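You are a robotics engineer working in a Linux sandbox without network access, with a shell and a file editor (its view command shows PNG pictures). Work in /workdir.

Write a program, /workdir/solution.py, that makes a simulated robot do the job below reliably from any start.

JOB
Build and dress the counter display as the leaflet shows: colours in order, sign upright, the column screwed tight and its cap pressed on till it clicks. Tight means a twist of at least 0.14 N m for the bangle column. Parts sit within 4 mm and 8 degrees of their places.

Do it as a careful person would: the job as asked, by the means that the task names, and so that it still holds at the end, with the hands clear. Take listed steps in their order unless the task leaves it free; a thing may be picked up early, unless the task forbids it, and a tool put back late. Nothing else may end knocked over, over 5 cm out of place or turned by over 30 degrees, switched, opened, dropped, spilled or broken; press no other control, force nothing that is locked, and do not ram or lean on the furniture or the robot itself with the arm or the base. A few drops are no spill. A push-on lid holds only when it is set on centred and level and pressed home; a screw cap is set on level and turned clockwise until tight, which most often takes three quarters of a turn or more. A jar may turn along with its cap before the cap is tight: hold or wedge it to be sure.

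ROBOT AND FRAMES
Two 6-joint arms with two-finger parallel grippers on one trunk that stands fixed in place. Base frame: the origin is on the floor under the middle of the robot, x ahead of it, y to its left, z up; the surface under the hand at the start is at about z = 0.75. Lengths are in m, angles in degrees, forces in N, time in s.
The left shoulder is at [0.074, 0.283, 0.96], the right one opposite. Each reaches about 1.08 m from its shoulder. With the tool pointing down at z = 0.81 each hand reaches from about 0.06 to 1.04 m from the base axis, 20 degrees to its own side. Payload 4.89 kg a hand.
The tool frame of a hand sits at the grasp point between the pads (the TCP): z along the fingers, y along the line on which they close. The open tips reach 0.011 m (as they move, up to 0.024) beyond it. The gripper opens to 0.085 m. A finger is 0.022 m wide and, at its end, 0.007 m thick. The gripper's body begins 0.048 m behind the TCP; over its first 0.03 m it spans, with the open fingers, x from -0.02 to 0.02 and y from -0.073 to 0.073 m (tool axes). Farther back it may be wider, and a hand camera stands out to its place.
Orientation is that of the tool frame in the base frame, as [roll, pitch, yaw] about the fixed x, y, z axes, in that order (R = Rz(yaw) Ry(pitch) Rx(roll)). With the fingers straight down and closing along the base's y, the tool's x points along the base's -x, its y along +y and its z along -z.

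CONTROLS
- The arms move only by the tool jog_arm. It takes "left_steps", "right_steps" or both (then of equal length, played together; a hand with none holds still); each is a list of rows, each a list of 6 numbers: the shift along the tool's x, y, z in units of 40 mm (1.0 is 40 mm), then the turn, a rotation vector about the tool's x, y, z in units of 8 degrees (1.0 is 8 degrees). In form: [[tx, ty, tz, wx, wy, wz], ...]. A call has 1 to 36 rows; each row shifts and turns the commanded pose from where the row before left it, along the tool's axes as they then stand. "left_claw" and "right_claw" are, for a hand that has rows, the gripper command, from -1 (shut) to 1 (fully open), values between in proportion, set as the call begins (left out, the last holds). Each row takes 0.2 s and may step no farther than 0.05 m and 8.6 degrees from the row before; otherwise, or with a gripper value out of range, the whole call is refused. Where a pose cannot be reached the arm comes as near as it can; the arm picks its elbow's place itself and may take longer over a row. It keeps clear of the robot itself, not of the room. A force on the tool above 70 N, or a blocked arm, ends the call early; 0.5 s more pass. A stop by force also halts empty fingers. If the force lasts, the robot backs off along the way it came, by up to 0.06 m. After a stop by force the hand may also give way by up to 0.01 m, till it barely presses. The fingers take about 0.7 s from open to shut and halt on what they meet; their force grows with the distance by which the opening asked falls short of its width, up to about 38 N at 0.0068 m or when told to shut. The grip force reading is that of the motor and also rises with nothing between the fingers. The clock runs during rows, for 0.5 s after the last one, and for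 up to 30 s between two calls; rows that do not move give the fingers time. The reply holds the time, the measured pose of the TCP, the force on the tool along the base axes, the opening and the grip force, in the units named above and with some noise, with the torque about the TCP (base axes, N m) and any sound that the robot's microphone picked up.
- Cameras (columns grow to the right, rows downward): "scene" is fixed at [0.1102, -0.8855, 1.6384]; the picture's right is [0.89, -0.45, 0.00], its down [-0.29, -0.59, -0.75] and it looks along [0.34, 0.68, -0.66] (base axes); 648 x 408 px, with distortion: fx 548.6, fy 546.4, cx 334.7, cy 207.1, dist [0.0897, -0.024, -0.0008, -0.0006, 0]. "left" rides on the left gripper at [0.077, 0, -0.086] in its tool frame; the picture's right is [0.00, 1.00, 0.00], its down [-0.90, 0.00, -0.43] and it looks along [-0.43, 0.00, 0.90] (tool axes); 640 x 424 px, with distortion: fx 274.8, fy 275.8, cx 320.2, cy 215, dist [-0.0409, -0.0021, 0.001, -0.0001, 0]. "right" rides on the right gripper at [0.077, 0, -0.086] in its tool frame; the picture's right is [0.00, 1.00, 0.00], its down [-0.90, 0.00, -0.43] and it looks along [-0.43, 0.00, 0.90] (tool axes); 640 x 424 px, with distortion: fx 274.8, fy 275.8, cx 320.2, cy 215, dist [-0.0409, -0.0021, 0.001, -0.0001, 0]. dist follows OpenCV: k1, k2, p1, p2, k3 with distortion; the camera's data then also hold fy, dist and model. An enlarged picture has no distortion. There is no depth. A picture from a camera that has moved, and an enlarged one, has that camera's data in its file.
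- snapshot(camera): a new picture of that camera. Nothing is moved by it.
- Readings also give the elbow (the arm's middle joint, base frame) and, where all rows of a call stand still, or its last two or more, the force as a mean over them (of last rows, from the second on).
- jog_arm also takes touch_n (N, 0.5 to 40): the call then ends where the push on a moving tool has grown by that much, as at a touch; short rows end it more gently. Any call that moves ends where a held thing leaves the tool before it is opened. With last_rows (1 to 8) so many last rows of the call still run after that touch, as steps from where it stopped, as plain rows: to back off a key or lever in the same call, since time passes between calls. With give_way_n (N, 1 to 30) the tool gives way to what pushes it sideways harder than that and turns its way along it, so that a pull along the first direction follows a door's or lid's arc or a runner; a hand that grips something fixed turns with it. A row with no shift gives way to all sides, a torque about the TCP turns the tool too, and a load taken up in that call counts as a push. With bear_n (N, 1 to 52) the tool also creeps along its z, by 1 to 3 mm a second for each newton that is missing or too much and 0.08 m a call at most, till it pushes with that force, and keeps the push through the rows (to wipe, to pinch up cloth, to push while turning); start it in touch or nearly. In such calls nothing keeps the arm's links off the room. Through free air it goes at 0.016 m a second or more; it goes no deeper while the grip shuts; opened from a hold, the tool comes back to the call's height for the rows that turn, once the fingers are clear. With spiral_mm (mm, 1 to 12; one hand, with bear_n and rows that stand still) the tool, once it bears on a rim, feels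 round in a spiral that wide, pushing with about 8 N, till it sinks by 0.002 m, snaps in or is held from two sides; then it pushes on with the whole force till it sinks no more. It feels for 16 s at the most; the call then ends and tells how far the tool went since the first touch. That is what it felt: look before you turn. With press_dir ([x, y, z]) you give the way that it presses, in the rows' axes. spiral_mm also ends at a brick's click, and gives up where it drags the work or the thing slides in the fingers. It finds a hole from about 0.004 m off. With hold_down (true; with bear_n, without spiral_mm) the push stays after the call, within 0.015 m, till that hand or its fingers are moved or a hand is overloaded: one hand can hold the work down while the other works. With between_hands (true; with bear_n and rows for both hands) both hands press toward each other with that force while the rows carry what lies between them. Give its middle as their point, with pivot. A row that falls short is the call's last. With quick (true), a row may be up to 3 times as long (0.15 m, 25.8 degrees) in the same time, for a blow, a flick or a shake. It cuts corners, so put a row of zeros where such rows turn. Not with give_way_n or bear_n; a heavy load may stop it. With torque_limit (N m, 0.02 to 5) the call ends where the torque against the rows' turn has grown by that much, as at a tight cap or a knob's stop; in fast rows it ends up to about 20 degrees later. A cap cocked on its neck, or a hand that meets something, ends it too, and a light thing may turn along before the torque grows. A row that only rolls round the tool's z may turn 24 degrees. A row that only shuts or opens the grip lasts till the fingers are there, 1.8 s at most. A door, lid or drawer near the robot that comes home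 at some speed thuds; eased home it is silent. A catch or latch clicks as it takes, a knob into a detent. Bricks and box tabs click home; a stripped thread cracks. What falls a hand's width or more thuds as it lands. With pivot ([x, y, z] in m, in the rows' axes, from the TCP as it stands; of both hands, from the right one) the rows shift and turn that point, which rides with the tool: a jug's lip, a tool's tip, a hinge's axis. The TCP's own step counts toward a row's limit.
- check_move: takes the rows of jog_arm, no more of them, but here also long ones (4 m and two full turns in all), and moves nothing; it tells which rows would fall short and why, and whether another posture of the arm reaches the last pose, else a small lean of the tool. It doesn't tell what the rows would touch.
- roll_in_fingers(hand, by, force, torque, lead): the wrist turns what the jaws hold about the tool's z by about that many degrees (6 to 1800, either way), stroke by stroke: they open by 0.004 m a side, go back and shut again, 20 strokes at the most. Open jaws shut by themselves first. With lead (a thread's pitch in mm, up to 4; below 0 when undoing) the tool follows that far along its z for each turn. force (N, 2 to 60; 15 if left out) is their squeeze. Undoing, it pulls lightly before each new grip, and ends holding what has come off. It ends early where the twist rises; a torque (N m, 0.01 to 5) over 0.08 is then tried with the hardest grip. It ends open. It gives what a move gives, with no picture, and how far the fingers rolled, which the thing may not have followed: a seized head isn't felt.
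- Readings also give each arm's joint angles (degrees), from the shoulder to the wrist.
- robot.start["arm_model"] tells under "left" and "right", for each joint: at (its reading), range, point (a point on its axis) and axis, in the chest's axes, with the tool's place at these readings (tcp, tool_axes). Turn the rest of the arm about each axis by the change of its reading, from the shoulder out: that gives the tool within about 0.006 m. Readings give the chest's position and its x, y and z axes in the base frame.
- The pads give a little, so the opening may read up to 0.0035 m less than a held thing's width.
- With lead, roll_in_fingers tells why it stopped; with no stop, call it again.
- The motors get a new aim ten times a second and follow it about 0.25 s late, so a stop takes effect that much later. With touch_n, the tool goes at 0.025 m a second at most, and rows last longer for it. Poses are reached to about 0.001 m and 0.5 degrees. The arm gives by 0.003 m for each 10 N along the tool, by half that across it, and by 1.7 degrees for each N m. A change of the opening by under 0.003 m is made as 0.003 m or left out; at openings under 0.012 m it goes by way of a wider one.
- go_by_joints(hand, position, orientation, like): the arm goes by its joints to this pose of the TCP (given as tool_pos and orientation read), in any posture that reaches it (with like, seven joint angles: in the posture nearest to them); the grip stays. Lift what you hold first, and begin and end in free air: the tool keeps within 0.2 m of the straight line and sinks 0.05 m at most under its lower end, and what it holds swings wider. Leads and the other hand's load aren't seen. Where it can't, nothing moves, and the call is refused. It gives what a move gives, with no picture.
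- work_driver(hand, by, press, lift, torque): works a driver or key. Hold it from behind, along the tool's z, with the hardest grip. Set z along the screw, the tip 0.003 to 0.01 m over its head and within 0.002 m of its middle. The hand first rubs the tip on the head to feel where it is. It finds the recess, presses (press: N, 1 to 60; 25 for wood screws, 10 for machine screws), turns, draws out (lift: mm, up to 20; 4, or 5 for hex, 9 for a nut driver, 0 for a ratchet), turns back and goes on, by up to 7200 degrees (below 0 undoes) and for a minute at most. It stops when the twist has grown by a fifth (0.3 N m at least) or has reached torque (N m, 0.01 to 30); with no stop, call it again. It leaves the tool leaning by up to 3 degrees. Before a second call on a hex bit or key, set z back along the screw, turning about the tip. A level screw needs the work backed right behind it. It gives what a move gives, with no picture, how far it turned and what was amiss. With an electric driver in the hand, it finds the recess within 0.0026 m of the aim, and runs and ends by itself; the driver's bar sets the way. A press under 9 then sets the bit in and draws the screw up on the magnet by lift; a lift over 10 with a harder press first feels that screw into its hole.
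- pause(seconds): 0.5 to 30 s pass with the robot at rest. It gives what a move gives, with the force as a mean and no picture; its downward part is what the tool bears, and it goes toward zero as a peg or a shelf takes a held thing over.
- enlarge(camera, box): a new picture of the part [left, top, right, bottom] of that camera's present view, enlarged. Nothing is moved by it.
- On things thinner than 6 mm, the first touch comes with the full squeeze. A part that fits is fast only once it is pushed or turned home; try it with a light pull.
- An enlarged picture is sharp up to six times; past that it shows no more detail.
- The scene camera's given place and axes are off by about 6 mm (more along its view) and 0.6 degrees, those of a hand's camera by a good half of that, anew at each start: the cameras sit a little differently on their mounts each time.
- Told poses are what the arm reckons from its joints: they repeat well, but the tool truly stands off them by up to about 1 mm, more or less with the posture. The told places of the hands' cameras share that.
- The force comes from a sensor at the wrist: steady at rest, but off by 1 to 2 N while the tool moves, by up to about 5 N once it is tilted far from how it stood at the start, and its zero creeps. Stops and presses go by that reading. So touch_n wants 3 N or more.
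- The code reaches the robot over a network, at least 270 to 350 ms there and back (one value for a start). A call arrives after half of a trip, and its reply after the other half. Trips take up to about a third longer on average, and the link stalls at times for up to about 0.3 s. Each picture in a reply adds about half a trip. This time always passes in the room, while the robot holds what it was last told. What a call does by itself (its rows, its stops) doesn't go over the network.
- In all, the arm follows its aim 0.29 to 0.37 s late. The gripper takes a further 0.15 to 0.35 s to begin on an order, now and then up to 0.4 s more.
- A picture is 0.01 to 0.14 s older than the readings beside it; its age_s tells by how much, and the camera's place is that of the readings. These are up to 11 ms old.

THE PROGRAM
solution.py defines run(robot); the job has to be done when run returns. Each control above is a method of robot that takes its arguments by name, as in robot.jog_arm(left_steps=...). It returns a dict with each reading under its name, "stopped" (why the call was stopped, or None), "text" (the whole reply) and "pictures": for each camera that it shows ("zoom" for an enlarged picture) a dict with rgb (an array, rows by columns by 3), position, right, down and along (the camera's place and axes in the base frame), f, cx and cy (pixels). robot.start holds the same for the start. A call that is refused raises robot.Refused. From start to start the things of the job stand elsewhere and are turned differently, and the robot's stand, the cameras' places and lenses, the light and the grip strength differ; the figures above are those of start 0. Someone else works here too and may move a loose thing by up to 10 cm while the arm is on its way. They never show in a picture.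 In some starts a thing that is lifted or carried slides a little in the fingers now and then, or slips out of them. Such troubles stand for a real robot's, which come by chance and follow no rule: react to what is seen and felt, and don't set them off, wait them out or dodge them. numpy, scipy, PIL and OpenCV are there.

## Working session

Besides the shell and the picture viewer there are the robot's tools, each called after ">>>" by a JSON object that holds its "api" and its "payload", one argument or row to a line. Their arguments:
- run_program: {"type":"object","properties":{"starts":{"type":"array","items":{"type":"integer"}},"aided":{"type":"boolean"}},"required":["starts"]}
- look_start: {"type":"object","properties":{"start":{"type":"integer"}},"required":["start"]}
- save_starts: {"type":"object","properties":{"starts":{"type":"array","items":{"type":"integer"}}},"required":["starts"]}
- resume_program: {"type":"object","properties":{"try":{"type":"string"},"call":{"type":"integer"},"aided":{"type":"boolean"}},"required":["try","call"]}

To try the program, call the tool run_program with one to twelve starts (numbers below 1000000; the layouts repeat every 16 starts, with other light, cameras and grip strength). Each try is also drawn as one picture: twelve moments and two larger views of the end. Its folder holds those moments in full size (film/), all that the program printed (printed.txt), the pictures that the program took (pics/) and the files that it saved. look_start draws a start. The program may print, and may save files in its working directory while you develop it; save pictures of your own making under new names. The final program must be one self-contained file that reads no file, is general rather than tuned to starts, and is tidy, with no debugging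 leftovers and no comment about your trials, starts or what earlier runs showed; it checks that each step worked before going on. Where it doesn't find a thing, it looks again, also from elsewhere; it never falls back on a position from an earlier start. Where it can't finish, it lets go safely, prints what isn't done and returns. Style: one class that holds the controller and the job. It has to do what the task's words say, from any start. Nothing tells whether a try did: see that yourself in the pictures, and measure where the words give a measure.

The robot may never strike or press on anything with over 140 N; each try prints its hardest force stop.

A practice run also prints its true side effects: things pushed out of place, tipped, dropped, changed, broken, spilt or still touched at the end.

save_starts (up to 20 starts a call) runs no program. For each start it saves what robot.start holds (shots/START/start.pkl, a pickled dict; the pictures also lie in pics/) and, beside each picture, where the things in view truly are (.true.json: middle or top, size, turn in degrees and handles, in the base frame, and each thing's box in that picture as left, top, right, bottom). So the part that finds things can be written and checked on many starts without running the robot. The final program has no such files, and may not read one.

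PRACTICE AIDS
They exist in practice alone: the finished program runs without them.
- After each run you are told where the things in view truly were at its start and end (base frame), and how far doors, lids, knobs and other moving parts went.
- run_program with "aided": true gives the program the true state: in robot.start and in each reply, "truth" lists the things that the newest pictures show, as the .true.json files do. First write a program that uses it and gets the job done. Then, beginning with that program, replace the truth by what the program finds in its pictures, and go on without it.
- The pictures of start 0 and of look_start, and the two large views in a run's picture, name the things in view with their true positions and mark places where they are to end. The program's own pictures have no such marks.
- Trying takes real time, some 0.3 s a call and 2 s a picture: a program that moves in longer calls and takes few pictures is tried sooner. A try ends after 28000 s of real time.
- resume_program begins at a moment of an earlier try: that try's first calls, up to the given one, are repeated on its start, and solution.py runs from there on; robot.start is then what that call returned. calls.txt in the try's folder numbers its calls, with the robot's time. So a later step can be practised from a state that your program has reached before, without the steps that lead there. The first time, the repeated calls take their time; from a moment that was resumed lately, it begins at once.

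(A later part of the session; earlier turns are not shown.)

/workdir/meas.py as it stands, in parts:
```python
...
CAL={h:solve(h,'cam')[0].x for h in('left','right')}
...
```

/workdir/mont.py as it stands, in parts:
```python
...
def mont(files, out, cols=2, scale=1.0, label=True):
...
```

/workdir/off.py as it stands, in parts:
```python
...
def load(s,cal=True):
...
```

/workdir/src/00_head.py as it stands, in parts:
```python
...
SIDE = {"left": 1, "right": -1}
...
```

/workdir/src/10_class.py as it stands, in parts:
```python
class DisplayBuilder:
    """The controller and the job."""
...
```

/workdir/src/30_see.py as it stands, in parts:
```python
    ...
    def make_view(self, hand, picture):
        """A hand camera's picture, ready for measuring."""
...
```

```bash
cd /workdir && ls && cat build.py && for f in src/*.py; do echo "=== $f"; cat $f; done
```

```text
base.py
build.py
cal0.py
core.py
meas.py
mont.py
off.py
pics
runs
shots
show.py
solution.py
src
start0
t_cal.py
v
import glob,sys
s=''.join(open(f).read() for f in sorted(glob.glob('/workdir/src/*.py')))
open('/workdir/core.py','w').write(s)
if len(sys.argv)>1: s+=open('/workdir/'+sys.argv[1]+'.py').read()
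open('/workdir/solution.py','w').write(s)
=== src/00_head.py
"""Builds and dresses the counter display that the leaflet shows.

The hand cameras are calibrated on the holes of the display's base. Every part is then found by
fitting its outline to the edges in several pictures, gripped where the hand has room, measured
again in the fingers, set in its place by feel and looked at once more.
"""
import itertools
from types import SimpleNamespace as Record

import cv2
import numpy as np
from scipy import ndimage
from scipy.optimize import least_squares
from scipy.spatial.transform import Rotation

MM = 0.001
UP = np.array([0.0, 0.0, 1.0])
SIDE = {"left": 1, "right": -1}

# The hand camera's nominal mount in the tool frame; the axes are right, down and along.
CAMERA_AT = np.array([0.077, 0.0, -0.086])
CAMERA_AXES = np.array([[0.0, -0.9022, -0.4313], [1.0, 0.0, 0.0], [0.0, -0.4313, 0.9022]])

# Places on the display, from the middle of the top face of its base.
POST_HOLES = np.array([[-40, y, 0] for y in (125, 81, 37, -7, -51)]) * MM
HOLDER_HOLES = np.array([[45, 115, 0], [45, -41, 0]]) * MM
HOLES = np.vstack([POST_HOLES, HOLDER_HOLES])
STUD = np.array([5, -107, 0]) * MM
BASE_TOP = 0.782


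def unit(vector):
    vector = np.asarray(vector, float)
    return vector / (np.linalg.norm(vector, axis=-1, keepdims=True) + 1e-12)


def turn(vector):
    """The rotation matrix of a rotation vector."""
    return cv2.Rodrigues(np.asarray(vector, float))[0]


def turn_vector(matrix):
    return Rotation.from_matrix(matrix).as_rotvec()


def about_z(degrees):
    return turn([0.0, 0.0, np.radians(degrees)])


def swing(start, end):
    """The shortest rotation vector that takes one direction to another."""
    normal = np.cross(start, end)
    if np.linalg.norm(normal) < 1e-9:
        normal = np.cross(start, [0.6, 0.8, 0.0]) * 1e-9
    return unit(normal * 1e3) * np.arctan2(np.linalg.norm(normal), np.dot(start, end))


def angle(a, b):
    return np.degrees(np.arccos(np.clip(unit(a) @ unit(b), -1, 1)))


def facing(yaw, pitch=0.0):
    """Tool axes for fingers that point down; the camera looks towards yaw, a pitch lowers its view."""
    return about_z(yaw) @ turn([0.0, np.radians(pitch), 0.0]) @ np.diag([-1.0, 1.0, -1.0])


def tip_reach(opening):
    """How far the finger tips stand beyond the TCP."""
    return np.sqrt(0.0575**2 - (opening / 2 - 0.0057) ** 2) - 0.033


def lathe(profile, bore=0.0):
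    """A turned shape about its middle from (height, radius) pairs in mm, with a bore right through."""
    z, r = np.array(profile, float).T * MM
    z, bore = z - z[-1] / 2, bore * MM
    loop = np.array([(z[0], bore), *zip(z, r), (z[-1], bore)])
    steps = np.roll(loop, -1, 0) - loop
    normals = unit(np.c_[-steps[:, 1], steps[:, 0]])
    sides = 64

    def radial(a):
        return np.array([np.cos(a), np.sin(a), 0.0])

    def normal(k, a):
        return normals[k, 0] * UP + normals[k, 1] * radial(a)

    edges = []
    for k, (corner, step) in enumerate(zip(loop, steps)):
        if corner[1] > 0:
            count = int(np.clip(2 * np.pi * corner[1] / 0.002, 12, 72))
            edges += [(corner[0] * UP + corner[1] * radial(a), radial(a + np.pi / 2), normal(k - 1, a), normal(k, a))
                      for a in np.arange(count) * 2 * np.pi / count]
        if abs(step[0]) > 0 and corner[1] > 0:
            count = max(1, round(np.linalg.norm(step) / 0.002))
            for a, t in itertools.product(np.arange(sides) * 2 * np.pi / sides, (np.arange(count) + 0.5) / count):
                at = corner + t * step
                edges.append((at[0] * UP + at[1] * radial(a), unit(step[0] * UP + step[1] * radial(a)),
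                              normal(k, a - np.pi / sides), normal(k, a + np.pi / sides)))
    heights = z + np.arange(len(z)) * 1e-9

    def distance(points):
        out = np.hypot(points[..., 0], points[..., 1])
        across = out - np.interp(points[..., 2], heights, r)
        if bore:
            across = np.maximum(across, bore - out)
        along = np.abs(points[..., 2]) - z[-1]
        return np.hypot(np.maximum(across, 0), np.maximum(along, 0)) + np.minimum(np.maximum(across, along), 0)

    skin = np.array([h * UP + out * radial(a) for h, out in zip(z, r) for a in np.arange(16) * np.pi / 8])
    return Record(edges=np.array(edges).transpose(1, 0, 2).copy(), distance=distance, skin=skin, turned=True,
                  size=np.array([2 * r.max(), 2 * r.max(), 2 * z[-1]]))


def blocks(*extents):
    """A shape made of boxes, each given as (x0, x1, y0, y1, z0, z1) in mm."""
    bounds = np.array(extents, float).reshape(-1, 3, 2) * MM
    middles, halves = bounds.mean(2), (bounds[..., 1] - bounds[..., 0]) / 2

    def distance(points):
        out = np.abs(points[..., None, :] - middles) - halves
        return (np.linalg.norm(np.maximum(out, 0), axis=-1) + np.minimum(out.max(-1), 0)).min(-1)

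    edges, axes = [], np.eye(3)
    for middle, half in zip(middles, halves):
        for k, a, b in itertools.product(range(3), (-1, 1), (-1, 1)):
            one, two = a * axes[k - 1], b * axes[k - 2]
            count = int(np.clip(half[k] / 0.001, 1, 40))
            for t in (np.arange(count) + 0.5) / count * 2 - 1:
                at = middle + half * (one + two + t * axes[k])
                if distance(at + 0.0004 * np.array([one - two, two - one])).min() > 0:
                    edges.append((at, axes[k], one, two))
    edges = np.array(edges).transpose(1, 0, 2).copy()
    return Record(edges=edges, distance=distance, skin=edges[0][::3], turned=False,
                  size=bounds[..., 1].max(0) - bounds[..., 0].min(0))


def post(length):
    neck = length - 26
    return lathe([(0, 2.7), (2, 3.6), (12, 3.6), (12, 11.5), (neck - 1, 11.5), (neck, 10.5), (neck, 8.3),
                  (neck + 10, 8.2), (neck + 16, 7.6), (neck + 22, 6.2), (length, 3.8)])


SHAPES = {
    "holder": blocks((-4, 4, -4, 4, -48, -36), (-7, 7, -7, 7, -36, 24), (-7, -2, -7, 7, 24, 48), (2, 7, -7, 7, 24, 48)),
    "sign": blocks((-1.5, 1.5, -100, 100, -32.5, 32.5)),
    "column": lathe([(0, 22.5), (57, 22.5), (60, 19.5), (60, 7), (66.5, 7), (68, 5.8)]),
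    "bangle": lathe([(0, 27), (3, 28.2), (7, 28.5), (11, 28.2), (14, 27)], bore=24.5),
    "cap": lathe([(0, 27), (11, 27), (13, 20), (15, 10), (16, 0.5)]),
    "short post": post(52),
    "medium post": post(66),
    "tall post": post(80),
    "ring": lathe([(0, 11.3), (2, 12.8), (8, 12.8), (10, 11.3)], bore=8.8),
}


def hand_boxes(opening):
    """The gripper as boxes in the tool frame: middles, axes and half sizes."""
    gap, tip = opening / 2, tip_reach(opening)
    knuckle = np.array([gap + 0.0075, tip - 0.0445])
    heel = knuckle + [0.018, -0.0065]
    crank_angle = 0.58 - np.arcsin((gap - 0.0057) / 0.0575)
    crank = np.array([0.0306, -0.0835]) + 0.0317 * np.array([np.cos(crank_angle), np.sin(crank_angle)])
    links = [((gap + 0.0035, tip - 0.034), (gap + 0.0035, tip - 0.0035), 0.0035, 0.011),
             ((gap + 0.01, tip - 0.04), (gap + 0.01, tip - 0.01), 0.0035, 0.008),
             (knuckle, heel, 0.006, 0.0135), (heel, crank, 0.006, 0.012),
             ((0.0132, -0.0775), knuckle, 0.0055, 0.0195), ((0.0306, -0.0835), crank, 0.006, 0.01)]
    boxes = []
    for (start, end, thick, wide), side in itertools.product(links, (1, -1)):
        start, end = (np.array([0.0, side * y, z]) for y, z in (start, end))
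        along = unit(end - start)
        boxes.append(((start + end) / 2, np.c_[[1, 0, 0], np.cross(along, [1, 0, 0]), along],
                      (wide, thick, np.linalg.norm(end - start) / 2 + thick)))
    for middle, half in (((0, 0, -0.076), (0.017, 0.028, 0.028)), ((0, 0, -0.085), (0.017, 0.042, 0.018)),
                         ((0, 0, -0.17), (0.038, 0.038, 0.07)), ((-0.044, 0, -0.103), (0.013, 0.018, 0.02)),
                         ((0.082, 0, -0.102), (0.02, 0.017, 0.018))):
        boxes.append((middle, np.eye(3), half))
    return tuple(np.array(item, float) for item in zip(*boxes))


=== src/10_class.py
class DisplayBuilder:
    """The controller and the job."""

    def __init__(self, robot):
        self.robot = robot
        self.readings = dict(robot.start)
        self.arms = robot.start["arm_model"]
        self.chest = np.array(robot.start["chest position"]), np.array(robot.start["chest axes"]).T
        self.mount = {hand: np.zeros(6) for hand in SIDE}
        self.offset = {hand: np.zeros(3) for hand in SIDE}
        self.base = None

=== src/30_see.py
    # ------------------------------------------------------------------ pictures

    def pose(self, hand):
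        """Where the TCP is and the tool's axes."""
        axes = Rotation.from_euler("xyz", self.readings[hand + "_orientation"], degrees=True).as_matrix()
        return np.array(self.readings[hand + "_tool_pos"]) + self.offset[hand], axes

    def make_view(self, hand, picture):
        """A hand camera's picture, ready for measuring."""
        rgb = np.asarray(picture["rgb"], np.float32)
        view = Record(hand=hand, rgb=rgb, f=np.array([picture["f"], picture.get("fy", picture["f"])]),
                      centre=np.array([picture["cx"], picture["cy"]]), dist=picture.get("dist", np.zeros(5)),
                      told_at=np.array(picture["position"]), opening=self.readings[hand + "_opening"],
                      told_axes=np.c_[picture["right"], picture["down"], picture["along"]], responses={})
        smooth = cv2.GaussianBlur(rgb, (0, 0), 0.7)
        grey = smooth.mean(2)
        view.tones = np.dstack([np.log(grey + 12), 1.3 * (smooth[..., 0] - smooth[..., 1]) / (grey + 30),
                                1.3 * (smooth[..., 1] - smooth[..., 2]) / (grey + 30)])
        self.place_view(view)
        return view

    def place_view(self, view):
        """Applies the calibration to a view and works out where its own gripper is in the way."""
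        mount = self.mount[view.hand]
        view.at = view.told_at + view.told_axes @ mount[3:] + self.offset[view.hand]
        view.axes = view.told_axes @ turn(mount[:3])
        rows, columns = view.rgb.shape[:2]
        pixels = np.dstack(np.meshgrid(np.arange(1.5, columns + 2, 4), np.arange(1.5, rows + 2, 4)))
        rays = self.rays(view, pixels.reshape(-1, 2)) @ (CAMERA_AXES @ turn(mount[:3])).T
        origin = CAMERA_AT + CAMERA_AXES @ mount[3:]
        depth = np.full(len(rays), np.inf, np.float32)
        for middle, axes, half in list(zip(*hand_boxes(view.opening)))[:-3]:
            start, pace = (origin - middle) @ axes, 1 / (rays @ axes + 1e-12)
            enter = (-start * pace - (half + 0.0005) * np.abs(pace)).max(1)
            leave = (-start * pace + (half + 0.0005) * np.abs(pace)).min(1)
            depth = np.where((enter < leave) & (enter > 0), np.minimum(depth, enter), depth)
        view.gripper_depth = ndimage.minimum_filter(depth.reshape(pixels.shape[:2]), 3)

    @staticmethod
    def rays(view, pixels):
        """The directions of pixels in the camera's axes, with a depth of one."""
        matrix = np.array([[view.f[0], 0, view.centre[0]], [0, view.f[1], view.centre[1]], [0, 0, 1]])
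        flat = cv2.undistortPoints(np.asarray(pixels, float).reshape(-1, 1, 2), matrix, np.asarray(view.dist, float))
        return np.c_[flat.reshape(-1, 2), np.ones(len(flat))]

    @staticmethod
    def project(view, points):
        """The pixels of points, and their depths."""
        local = (points - view.at) @ view.axes
        depth = np.maximum(local[..., 2], 1e-3)
        x, y = np.clip(local[..., 0] / depth, -1.6, 1.6), np.clip(local[..., 1] / depth, -1.3, 1.3)
        k1, k2, p1, p2, k3 = view.dist
        r = x * x + y * y
        gain = 1 + r * (k1 + r * (k2 + r * k3))
        flat = np.stack([x * gain + 2 * p1 * x * y + p2 * (r + 2 * x * x),
                         y * gain + p1 * (r + 2 * y * y) + 2 * p2 * x * y], -1)
        return flat * view.f + view.centre, depth

    @staticmethod
    def shown(view, pixels, depth):
        """Which of the projected points lie in the picture and clear of the gripper."""
        rows, columns = view.rgb.shape[:2]
        u, v = np.clip(pixels[..., 0], 0, columns - 1), np.clip(pixels[..., 1], 0, rows - 1)
        inside = (u > 3) & (u < columns - 4) & (v > 3) & (v < rows - 4)
        return inside & (depth < view.gripper_depth[v.astype(int) // 4, u.astype(int) // 4])

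    @staticmethod
    def sample(image, pixels):
        pixels = np.asarray(pixels, np.float32)
        return cv2.remap(image, pixels[..., 0], pixels[..., 1], cv2.INTER_LINEAR, borderMode=cv2.BORDER_REPLICATE)

    def on_level(self, view, pixels, height):
        """The points at a given height that pixels look at."""
        rays = self.rays(view, pixels) @ view.axes.T
        return view.at + rays * (height - view.at[2]) / np.minimum(rays[:, 2:], -1e-3)

    # ------------------------------------------------------------------ the base and the calibration

    @staticmethod
    def dark_spots(view):
        """The middles of the small dark spots on bright ground in a picture."""
        grey = cv2.GaussianBlur(view.rgb.mean(2), (0, 0), 0.6)
        ground = cv2.morphologyEx(grey, cv2.MORPH_CLOSE, np.ones((27, 27)))
        dark = 1 - grey / (ground + 1)
        labels, _ = ndimage.label((dark > 0.33) & (ground > 0.6 * np.percentile(grey, 98)))
        spots = []
        for label, (down, across) in enumerate(ndimage.find_objects(labels), 1):
            if min(down.start, across.start) < 5 or max(down.stop - down.start, across.stop - across.start) > 26:
                continue
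            window = slice(down.start - 4, down.stop + 4), slice(across.start - 4, across.stop + 4)
            core = labels[window] == label
            near = ndimage.binary_dilation(core, iterations=2)
            rim = ndimage.binary_dilation(near, iterations=2) & ~near
            level = np.median(grey[window][rim])
            if core.sum() < 8 or grey[window][rim].min() < 0.7 * level:
                continue
            shade = 1 - grey[window] / level
            weight = np.clip((shade / np.percentile(shade[core], 80) - 0.25) / 0.5, 0, 1) * near
            spots.append(np.array(ndimage.center_of_mass(weight))[::-1] + [window[1].start, window[0].start])
        return np.array(spots).reshape(-1, 2)

    def match_base(self, view):
        """The base's pose from the pattern of its holes in one picture, or None."""
        spots = self.dark_spots(view)
        if not 6 <= len(spots) <= 150:
            return None
        points = self.on_level(view, spots, BASE_TOP)
        best, least = None, np.inf
        for (i, j), (a, b) in itertools.product(itertools.permutations(range(len(points)), 2), ((0, 3), (1, 4))):
            seen, known = points[j] - points[i], HOLES[b] - HOLES[a]
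            scale = np.linalg.norm(seen) / np.linalg.norm(known)
            if abs(scale - 1) < 0.07:
                axes = turn(swing(known, seen) * UP)
                origin = points[i] - scale * axes @ HOLES[a]
                gaps = np.linalg.norm((origin + scale * HOLES @ axes.T)[:, None] - points, axis=2).min(1)
                miss = np.minimum(gaps, 0.005).sum()
                if (gaps < 0.004).sum() >= 6 and miss < least:
                    best, least = Record(at=origin, axes=axes), miss
        return best

    def hole_pixels(self, view, base, within):
        """Which of the base's holes a picture shows, and where."""
        spots = self.dark_spots(view)
        pixels, depth = self.project(view, base.at + HOLES @ base.axes.T)
        if not len(spots):
            return np.zeros(len(HOLES), bool), pixels
        gaps = np.linalg.norm(pixels[:, None] - spots, axis=2) * (depth / view.f[0])[:, None]
        return (gaps.min(1) < within) & self.shown(view, pixels, depth), spots[gaps.argmin(1)]

    def solve_mounts(self, views):
        """Finds how each camera sits on its hand, the base's pose and the offset between the arms."""
        sights = [(view, *self.hole_pixels(view, self.base, 0.018)) for view in views]
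        sights = [sight for sight in sights if sight[1].sum() >= 3]
        first = np.r_[np.zeros(15), self.base.at[:2], BASE_TOP, turn_vector(self.base.axes)[2]]
        spread = np.r_[[0.01] * 3, [0.005] * 3, [0.01] * 3, [0.005] * 3, [0.001] * 3, 1, 1, 0.002, 1]

        def unpack(x):
            return ({"left": x[:6], "right": x[6:12]}, {"left": x[12:15] / 2, "right": -x[12:15] / 2},
                    Record(at=x[15:18], axes=turn(x[18] * UP)))

        def misses(x):
            mount, offset, base = unpack(x)
            out = []
            for view, found, pixels in sights:
                view.at = view.told_at + view.told_axes @ mount[view.hand][3:] + offset[view.hand]
                view.axes = view.told_axes @ turn(mount[view.hand][:3])
                out.append((self.project(view, base.at + HOLES @ base.axes.T)[0] - pixels)[found].ravel() / 0.3)
            return np.concatenate([*out, (x - first) / spread])

        solution = least_squares(misses, first, loss="soft_l1", x_scale=1e-3)
        self.mount, self.offset, self.base = unpack(solution.x)
        for view in views:
            self.place_view(view)
        counts = [sum(sight[0].hand == hand for sight in sights) for hand in SIDE]
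        return min(counts) >= 4 and np.median(np.abs(solution.fun)) < 1.5

    # ------------------------------------------------------------------ fitting outlines

    def outline(self, view, shape, at, axes):
        """The visible outline of a shape: its points, their pixels, outward normals and depths."""
        points, along, one, two = shape.edges
        eye = (view.at - at) @ axes
        sight = eye - points
        rim = np.einsum("ij,ij->i", sight, one) * np.einsum("ij,ij->i", sight, two) < 0
        points, along, sight, outward = points[rim], along[rim], unit(sight[rim]), one[rim] + two[rim]
        normal = unit(np.cross(along, sight))
        normal *= np.sign(np.einsum("ij,ij->i", normal, outward))[:, None]
        reach = min(np.linalg.norm(shape.size), 0.09)
        march = (points + 0.0003 * normal)[:, None] + sight[:, None] * reach * np.linspace(0.1, 1, 18)[:, None] ** 2
        clear = shape.distance(march).min(1) > 0
        points, along, normal = at + points[clear] @ axes.T, along[clear] @ axes.T, normal[clear] @ axes.T
        (pixels, ahead, beside), (depth, _, _) = self.project(
            view, np.stack([points, points + MM * along, points + MM * normal]))
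        flat = unit((ahead - pixels)[:, ::-1] * [1, -1])
        scale = np.einsum("ij,ij->i", flat, beside - pixels) / MM
        keep = self.shown(view, pixels, depth)
        return Record(points=points[keep], normal=normal[keep], pixels=pixels[keep], depth=depth[keep],
                      flat=(flat * np.sign(scale)[:, None])[keep], scale=np.abs(scale)[keep], whole=len(keep))

    def edge_offsets(self, view, line, reach):
        """How far the nearest clear edge lies outside each point of an outline, and how clear it is."""
        span = int(np.ceil(reach * line.scale.mean())) + 2
        steps = np.arange(-span - 1, span + 2)
        across = line.pixels[:, None] + steps[:, None] * line.flat[:, None]
        beside = line.flat[:, None, ::-1] * [1.2, -1.2]
        tones = sum(self.sample(view.tones, across + k * beside) for k in (-1, 0, 1)) / 3
        slope = np.linalg.norm(tones[:, 2:] - tones[:, :-2], axis=2)
        left, middle, right = slope[:, :-2], slope[:, 1:-1], slope[:, 2:]
        offsets = (steps[2:-2] + 0.5 * (right - left) / np.maximum(2 * middle - left - right, 1e-6)) / line.scale[:, None]
        clear = middle**2 / (middle**2 + 0.05**2) * ((middle >= left) & (middle > right))
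        best = (clear * middle**0.15 * np.exp(-0.7 * (offsets / reach) ** 2)).argmax(1)
        rows = np.arange(len(best))
        return np.clip(offsets[rows, best], -0.05, 0.05), clear[rows, best]

    def refine(self, shape, at, axes, views, reach=0.004, trust=(0.01, 0.01, 0.01, 0.5, 0.5, 0.5)):
        """Pulls a shape's outline onto the edges; trust is how far the first pose may be off."""
        first_at, first_axes = at, axes
        for shrink in (1, 0.8, 0.6, 0.45, 0.3, 0.2, 0.1, 0.1):
            rows, offsets, weights, widths = [], [], [], []
            for view in views:
                line = self.outline(view, shape, at, axes)
                if len(line.points) > 5:
                    width = max(reach * shrink, 0.9 / line.scale.mean(), 0.0005)
                    offset, clear = self.edge_offsets(view, line, width)
                    rows.append(np.c_[line.normal, np.cross(line.points - at, line.normal)])
                    offsets.append(offset)
                    weights.append(clear / (0.0005 + 0.6 / line.scale) ** 2)
                    widths.append(np.full(len(offset), width))
            if not rows:
                break
            rows, offsets, weights, widths = (np.concatenate(item) for item in (rows, offsets, weights, widths))
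            stiffness = 1 / np.square(trust)
            pull = stiffness * np.r_[first_at - at, turn_vector(first_axes @ axes.T)]
            step = np.zeros(6)
            for _ in range(4):
                weighted = rows.T * weights / (1 + (2 * (offsets - rows @ step) / widths) ** 2) ** 2
                step = np.linalg.solve(weighted @ rows + np.diag(stiffness), weighted @ offsets + pull)
            at, axes = at + step[:3], turn(step[3:]) @ axes
        return Record(at=at, axes=axes, shape=shape, score=self.agreement(shape, at, axes, views))

    def agreement(self, shape, at, axes, views):
        """The share of a shape's outline that lies on edges."""
        total, count = 0.0, 0
        for view in views:
            line = self.outline(view, shape, at, axes)
            if len(line.points) > 5:
                width = max(0.9 / line.scale.mean(), 0.0005)
                offset, clear = self.edge_offsets(view, line, width)
                total += np.sum(clear * np.exp(-0.5 * (offset / width) ** 2))
                count += len(offset)
        return total / (count + 8)
```

```bash
cd /workdir && cat base.py && echo ======= && cat off.py && echo ======= && cat t_cal.py && echo ======= && cat mont.py show.py
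```

```text
import numpy as np, cv2, pickle
from scipy.spatial.transform import Rotation as Rot
Z=np.array([0,0,1.])
def rot(v): return cv2.Rodrigues(np.asarray(v,float))[0]
def rotvec(R): return Rot.from_matrix(R).as_rotvec()
def rz(d): return rot([0,0,np.radians(d)])
def unit(v): v=np.asarray(v,float); return v/np.linalg.norm(v)
def Rof(o): return Rot.from_euler('xyz',o,degrees=True).as_matrix()
def down(yaw=0,pitch=0): return rz(yaw)@rot([0,np.radians(pitch),0])@np.diag([-1.,1,-1])
class B:
    def __init__(s,robot):
        s.r=robot; s.last={}; s.note(robot.start); s.model=robot.start['arm_model']; s.chest=np.array(robot.start['chest position'])
        s.log=[]
    def note(s,r):
        s.last.update({k:v for k,v in r.items() if k not in('pictures',)}); return r
    def pose(s,h): return np.array(s.last[h+'_tool_pos']),Rof(s.last[h+'_orientation'])
    def q(s,h): return np.array(s.last[h+'_joint angles'],float)
    def fk(s,h,q):
        m=s.model[h]; R=np.eye(3); t=s.chest.copy(); ax=[]; pt=[]
        for a,p,d in zip(np.array(m['axis']),np.array(m['point']),np.radians(q-m['at'])):
            ax.append(R@a); pt.append(R@p+t); T=rot(a*d); t=t+R@(p-T@p); R=R@T
        p=R@m['tcp']+t; ax=np.array(ax)
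        return p,R@np.array(m['tool_axes']).T,np.hstack([np.cross(ax,p-np.array(pt)),ax]).T
    def ik(s,h,p,R,q):
        q=q.copy()
        for _ in range(40):
            p0,R0,J=s.fk(h,q); e=np.r_[p-p0,rotvec(R@R0.T)]
            if np.linalg.norm(e)<3e-4: return q
            d=np.degrees(J.T@np.linalg.solve(J@J.T+1e-4*np.eye(6),e)); q+=d*min(1,20/np.abs(d).max())
        return None
    def path(s,h,p0,R0,q,p,R,step=0.045,ang=8):
        a=np.cross(R0[:,2],R[:,2]); sw=np.arctan2(np.linalg.norm(a),R0[:,2]@R[:,2])*a/(np.linalg.norm(a)+1e-12)
        T=(rot(sw)@R0).T@R; tw=np.degrees(np.arctan2(T[1,0],T[0,0]))
        lim=np.array(s.model[h]['range'])
        for twist in (tw,tw-360*np.sign(tw)):
            n=max(1,int(np.ceil(max(np.linalg.norm(p-p0)/step,np.hypot(np.degrees(np.linalg.norm(sw)),twist)/ang))))
            out=[]; qq=q
            for i in range(1,n+1):
                pi=p0+(p-p0)*i/n; Ri=rot(sw*i/n)@R0@rz(twist*i/n); qq=s.ik(h,pi,Ri,qq)
                if qq is None or (qq<lim[:,0]-1e-6).any() or (qq>lim[:,1]+1e-6).any(): break
                out.append((pi,Ri))
            else: return out,qq
        return None,None
    def go(s,h,p,R=None,claw=None,step=0.045,**k):
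        p0,R0=s.pose(h); p=np.array(p,float)
        if R is None: R=R0
        P,_=s.path(h,p0,R0,s.q(h),p,R,step)
        if P is None: print('UNREACHABLE',h,p); return None
        rows=[]
        for pi,Ri in P:
            rows.append([float(x) for x in np.r_[R0.T@(pi-p0)/0.04,np.degrees(rotvec(R0.T@Ri))/8]]); p0,R0=pi,Ri
        while rows:
            a={h+'_steps':rows[:36]}; rows=rows[36:]
            if claw is not None: a[h+'_claw']=claw
            r=s.note(s.r.jog_arm(**a,**k))
            if r['stopped']: print('stopped',r['stopped']); break
        p1,R1=s.pose(h); s.err=((p1-p)*1000).round(1),np.degrees(rotvec(R1@R.T)).round(1)
        return r
    def shot(s,h,tag,boxes=()):
        r=s.note(s.r.pause(seconds=0.5))
        s.log.append((tag,h,s.r.snapshot(camera=h),dict(s.last)))
        for bx in boxes: s.log.append((tag+'z',h,s.r.enlarge(camera=h,box=bx),dict(s.last)))
def view(target,dist,yaw,elev):
    R=down(yaw,25.5-elev)
    along=R@np.array([-0.43,0,0.903])
    cam=np.array(target)-dist*along
    return cam-R@np.array([0.077,0,-0.086]),R
=======
import pickle,glob,time,numpy as np,cv2
from types import SimpleNamespace as NS
from core import *
from mont import mont
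np.set_printoptions(precision=4,suppress=True,linewidth=160)
def load(s,cal=True):
    B0,st,L=pickle.load(open(glob.glob(f'/workdir/runs/00[78]_start{s}/log.pkl')[0],'rb'))
    d=DisplayBuilder(NS(start=st)); V=[]; T={}
    for tag,h,r,last in L:
        d.readings.update(last); v=d.make_view(h,r['pictures'][h]); v.tag=tag; v.last=last; V.append(v)
        for t in r['truth']: T[(t['name'],tuple(t['centre']))]=t
    d.B0=B0
    if cal:
        d.base=next(b for b in map(d.match_base,V) if b); d.ok=d.solve_mounts(V)
    return d,V,list(T.values())
def draw(d,v,fits,z=1,img=None):
    i=cv2.resize(np.ascontiguousarray(v.rgb[...,::-1]).astype(np.uint8),None,fx=z,fy=z,interpolation=cv2.INTER_CUBIC) if img is None else img
    for f in fits:
        for u in d.outline(v,f.shape,f.at,f.axes).pixels: cv2.circle(i,tuple(np.round(((u+0.5)*z-0.5)*8).astype(int)),6,(0,0,255) if getattr(f,'c',0)==0 else (0,255,0),-1,cv2.LINE_AA,3)
    return i
def crop(d,v,f,size=320,mm=110):
    u,dep=d.project(v,f.at); half=mm*1e-3*v.f[0]/dep/2; z=size/2/half
    M=np.array([[z,0,size/2-z*u[0]],[0,z,size/2-z*u[1]]]); i=cv2.warpAffine(np.ascontiguousarray(v.rgb[...,::-1]).astype(np.uint8),M,(size,size),flags=cv2.INTER_CUBIC)
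    for p in d.outline(v,f.shape,f.at,f.axes).pixels: cv2.circle(i,tuple(np.round((M@[*p,1])*8).astype(int)),7,(0,0,255),-1,cv2.LINE_AA,3)
    return i
=======
from off import *
for s in range(16):
    t=time.time(); d,V,T=load(s)
    res=[];n=0
    for v in V:
        ok,px=d.hole_pixels(v,d.base,0.004); e=(d.project(v,d.base.at+HOLES@d.base.axes.T)[0]-px)[ok]; res+=list(e.ravel()); n+=ok.sum()>=3
    print(s,d.ok,n,np.std(res).round(3),((d.base.at-d.B0)*1e3).round(1),np.degrees(turn_vector(d.base.axes)[2]).round(2),(d.offset['left']*2e3).round(1),*[(d.mount[h][3:]*1e3).round(1) for h in SIDE],sum(d.match_base(v) is not None for v in V),round(time.time()-t,1))
=======
import sys, cv2, numpy as np
def mont(files, out, cols=2, scale=1.0, label=True):
    ims=[cv2.imread(f) if isinstance(f,str) else f for f in files]
    h=max(i.shape[0] for i in ims); w=max(i.shape[1] for i in ims)
    rows=(len(ims)+cols-1)//cols
    M=np.zeros((rows*h,cols*w,3),np.uint8)
    for k,i in enumerate(ims):
        r,c=divmod(k,cols); M[r*h:r*h+i.shape[0],c*w:c*w+i.shape[1]]=i
        if label and isinstance(files[k],str): cv2.putText(M,files[k][-34:],(c*w+3,r*h+14),0,0.45,(0,255,255),1)
    if scale!=1: M=cv2.resize(M,None,fx=scale,fy=scale,interpolation=cv2.INTER_CUBIC if scale>1 else cv2.INTER_AREA)
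    cv2.imwrite(out,M)
if __name__=='__main__':
    mont(sys.argv[4:],sys.argv[1],int(sys.argv[2]),float(sys.argv[3]))
import pickle,cv2,sys
from mont import mont
def im(e):
    p=list(e[2]['pictures'].values())[0]; i=p['rgb'][::-1,::-1,::-1].copy(); cv2.putText(i,e[0]+' '+e[1],(3,14),0,0.5,(0,255,255),1); return i
```

View /workdir/start0/pics/000_scene.png

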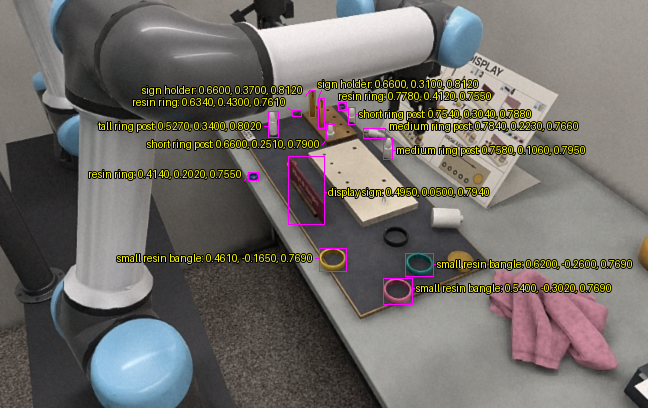

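```bash
cd /workdir && cat meas.py | head -60; python3 -c "
import pickle
L=pickle.load(open('runs/006_start0/log.pkl','rb'))
print(type(L),len(L))
for i,e in enumerate(L): 
    p=list(e[2]['pictures'].values())[0]
    print(i,e[0],e[1],round(p['f']),e[3][e[1]+'_opening'],end=' | ')
"; ls runs; ls start0 start0/pics
```

```text
from cal0 import *
CAL={h:solve(h,'cam')[0].x for h in('left','right')}
def cam(e):
    p=dict(list(e[2]['pictures'].values())[0]); x=CAL[e[1]]; C=np.c_[p['right'],p['down'],p['along']]
    p['C']=C@rot(x[:3]); p['pos']=p['position']+C@x[3:6]; return p
def P(p,X): return proj(p,X,p['C'],p['pos'])
def ray(p,u,v): return p['C']@[(u-p['cx'])/p['f'],(v-p['cy'])/p['f'],1]
def onz(p,u,v,z): d=ray(p,u,v); return p['pos']+d*(z-p['pos'][2])/d[2]
def tri(items):
    A=np.zeros((3,3)); b=np.zeros(3)
    for p,u,v in items:
        d=unit(ray(p,u,v)); M=np.eye(3)-np.outer(d,d); A+=M; b+=M@p['pos']
    return np.linalg.solve(A,b)
ZS=[e for e in L if e[0].endswith('z')]
def px(k,U,V):
    """montage coordinates (3 columns, rotated 180) to picture k"""
    return cam(ZS[k]),639-(U-640*(k%3)),421-(V-422*((k%9)//3))
<class 'list'> 48
0 cal1 right 275 0.0851 | 1 cal2 right 275 0.0851 | 2 cal3 right 275 0.0851 | 3 cal4 right 275 0.0851 | 4 cal5 right 275 0.0851 | 5 stud right 275 0.0851 | 6 studz right 1093 0.0851 | 7 col right 275 0.0851 | 8 colz right 1093 0.0851 | 9 col right 275 0.0851 | 10 colz right 1093 0.0851 | 11 cap right 275 0.0851 | 12 capz right 1093 0.0851 | 13 cap right 275 0.0851 | 14 capz right 1093 0.0851 | 15 ban right 275 0.0851 | 16 banz right 1093 0.0851 | 17 ban right 275 0.0851 | 18 banz right 1093 0.0851 | 19 cal0 left 275 0.0851 | 20 cal1 left 275 0.0851 | 21 cal2 left 275 0.0851 | 22 cal3 left 275 0.0851 | 23 cal4 left 275 0.0851 | 24 cal5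 left 275 0.0851 | 25 post left 275 0.0851 | 26 postz left 1093 0.0851 | 27 hold left 275 0.0851 | 28 holdz left 1093 0.0851 | 29 hold left 275 0.0851 | 30 holdz left 1093 0.0851 | 31 hold left 275 0.0851 | 32 holdz left 1093 0.0851 | 33 tall left 275 0.0851 | 34 tallz left 1093 0.0851 | 35 ring left 275 0.0851 | 36 ringz left 1093 0.0851 | 37 ring left 275 0.0851 | 38 ringz left 1093 0.0851 | 39 sign left 275 0.0851 | 40 signz left 1093 0.0851 | 41 grip left 275 0.0851 | 42 gripz left 537 0.0851 | 43 grip left 275 0.0851 | 44 gripz left 537 0.0851 | 45 grip left 275 0.0851 | 46 gripz left 537 0.0851 | 47 self right 275 0.0253 | 002_start0
003_start4
004_start0
005_start0
006_start0
007_start0
007_start1
007_start2
007_start3
008_start10
008_start11
008_start12
008_start13
008_start14
008_start15
008_start4
008_start5
008_start6
008_start7
008_start8
008_start9
start0:
pics

start0/pics:
000_left.json
000_left.png
000_right.json
000_right.png
000_scene.json
000_scene.png
```

```bash
cd /workdir && mkdir -p v && cat > t_shape.py <<'E'
from off import *
import meas
L=pickle.load(open('runs/006_start0/log.pkl','rb'))
st=pickle.load(open('shots/0/start.pkl','rb'))
d=DisplayBuilder(NS(start=st))
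for h in SIDE: d.mount[h]=meas.CAL[h][:6]
V=[]
for tag,h,r,last in L:
    d.readings.update(last); p=list(r['pictures'].values())[0]; v=d.make_view(h,p); v.tag=tag; v.last=last; V.append(v)
if __name__=='__main__':
    _,_,T=load(0,False)
    for t in T: print(t)
    mont([np.ascontiguousarray(v.rgb[::-1,::-1,::-1]).astype(np.uint8) for v in V if v.tag.endswith('z')][:12],'v/a.png',3,1)
E
python3 t_shape.py
```

```text
{'name': 'short ring post', 'centre': [0.754, 0.304, 0.788], 'size': [0.023, 0.023, 0.052], 'yaw': 121.0, 'tilt': 0, 'foot_top_z': [0.762, 0.814]}
{'name': 'resin ring', 'centre': [0.695, 0.439, 0.755], 'size': [0.026, 0.025, 0.01], 'yaw': 180.0, 'tilt': 0, 'foot_top_z': [0.75, 0.76]}
{'name': 'medium ring post', 'centre': [0.784, 0.223, 0.766], 'size': [0.023, 0.023, 0.066], 'yaw': 24.0, 'tilt': 112, 'foot_top_z': [0.741, 0.792]}
{'name': 'resin ring', 'centre': [0.517, 0.189, 0.767], 'size': [0.026, 0.025, 0.01], 'yaw': -147.0, 'tilt': 0, 'foot_top_z': [0.762, 0.772]}
{'name': 'tall ring post', 'centre': [0.527, 0.34, 0.802], 'size': [0.023, 0.023, 0.08], 'yaw': -154.0, 'tilt': 0, 'foot_top_z': [0.762, 0.842]}
{'name': 'resin ring', 'centre': [0.634, 0.43, 0.761], 'size': [0.026, 0.025, 0.01], 'yaw': 22.0, 'tilt': 34, 'foot_top_z': [0.748, 0.775]}
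{'name': 'medium ring post', 'centre': [0.758, 0.106, 0.795], 'size': [0.023, 0.023, 0.066], 'yaw': -136.0, 'tilt': 0, 'foot_top_z': [0.762, 0.828]}
{'name': 'resin ring', 'centre': [0.414, 0.202, 0.755], 'size': [0.026, 0.025, 0.01], 'yaw': -85.0, 'tilt': 180, 'foot_top_z': [0.75, 0.76]}
{'name': 'short ring post', 'centre': [0.66, 0.251, 0.79], 'size': [0.023, 0.023, 0.052], 'yaw': -90.0, 'tilt': 0, 'foot_top_z': [0.764, 0.816]}
{'name': 'resin ring', 'centre': [0.778, 0.412, 0.755], 'size': [0.026, 0.025, 0.01], 'yaw': -86.0, 'tilt': 0, 'foot_top_z': [0.75, 0.76]}
{'name': 'sign holder', 'centre': [0.66, 0.37, 0.812], 'size': [0.014, 0.014, 0.096], 'yaw': -90.0, 'tilt': 0, 'foot_top_z': [0.764, 0.86]}
{'name': 'sign holder', 'centre': [0.66, 0.31, 0.812], 'size': [0.014, 0.014, 0.096], 'yaw': -90.0, 'tilt': 0, 'foot_top_z': [0.764, 0.86]}
{'name': 'display sign', 'centre': [0.495, 0.05, 0.794], 'size': [0.2, 0.003, 0.065], 'yaw': -90.0, 'tilt': 0, 'foot_top_z': [0.762, 0.827]}
{'name': 'small resin bangle', 'centre': [0.62, -0.26, 0.769], 'size': [0.057, 0.057, 0.014], 'yaw': -90.0, 'tilt': 0, 'foot_top_z': [0.762, 0.776]}
{'name': 'small resin bangle', 'centre': [0.461, -0.165, 0.769], 'size': [0.057, 0.057, 0.014], 'yaw': -129.0, 'tilt': 0, 'foot_top_z': [0.762, 0.776]}
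{'name': 'small resin bangle', 'centre': [0.54, -0.302, 0.769], 'size': [0.057, 0.057, 0.014], 'yaw': 76.0, 'tilt': 0, 'foot_top_z': [0.762, 0.776]}
{'name': 'small resin bangle', 'centre': [0.62, -0.165, 0.769], 'size': [0.057, 0.057, 0.014], 'yaw': -90.0, 'tilt': 0, 'foot_top_z': [0.762, 0.776]}
```

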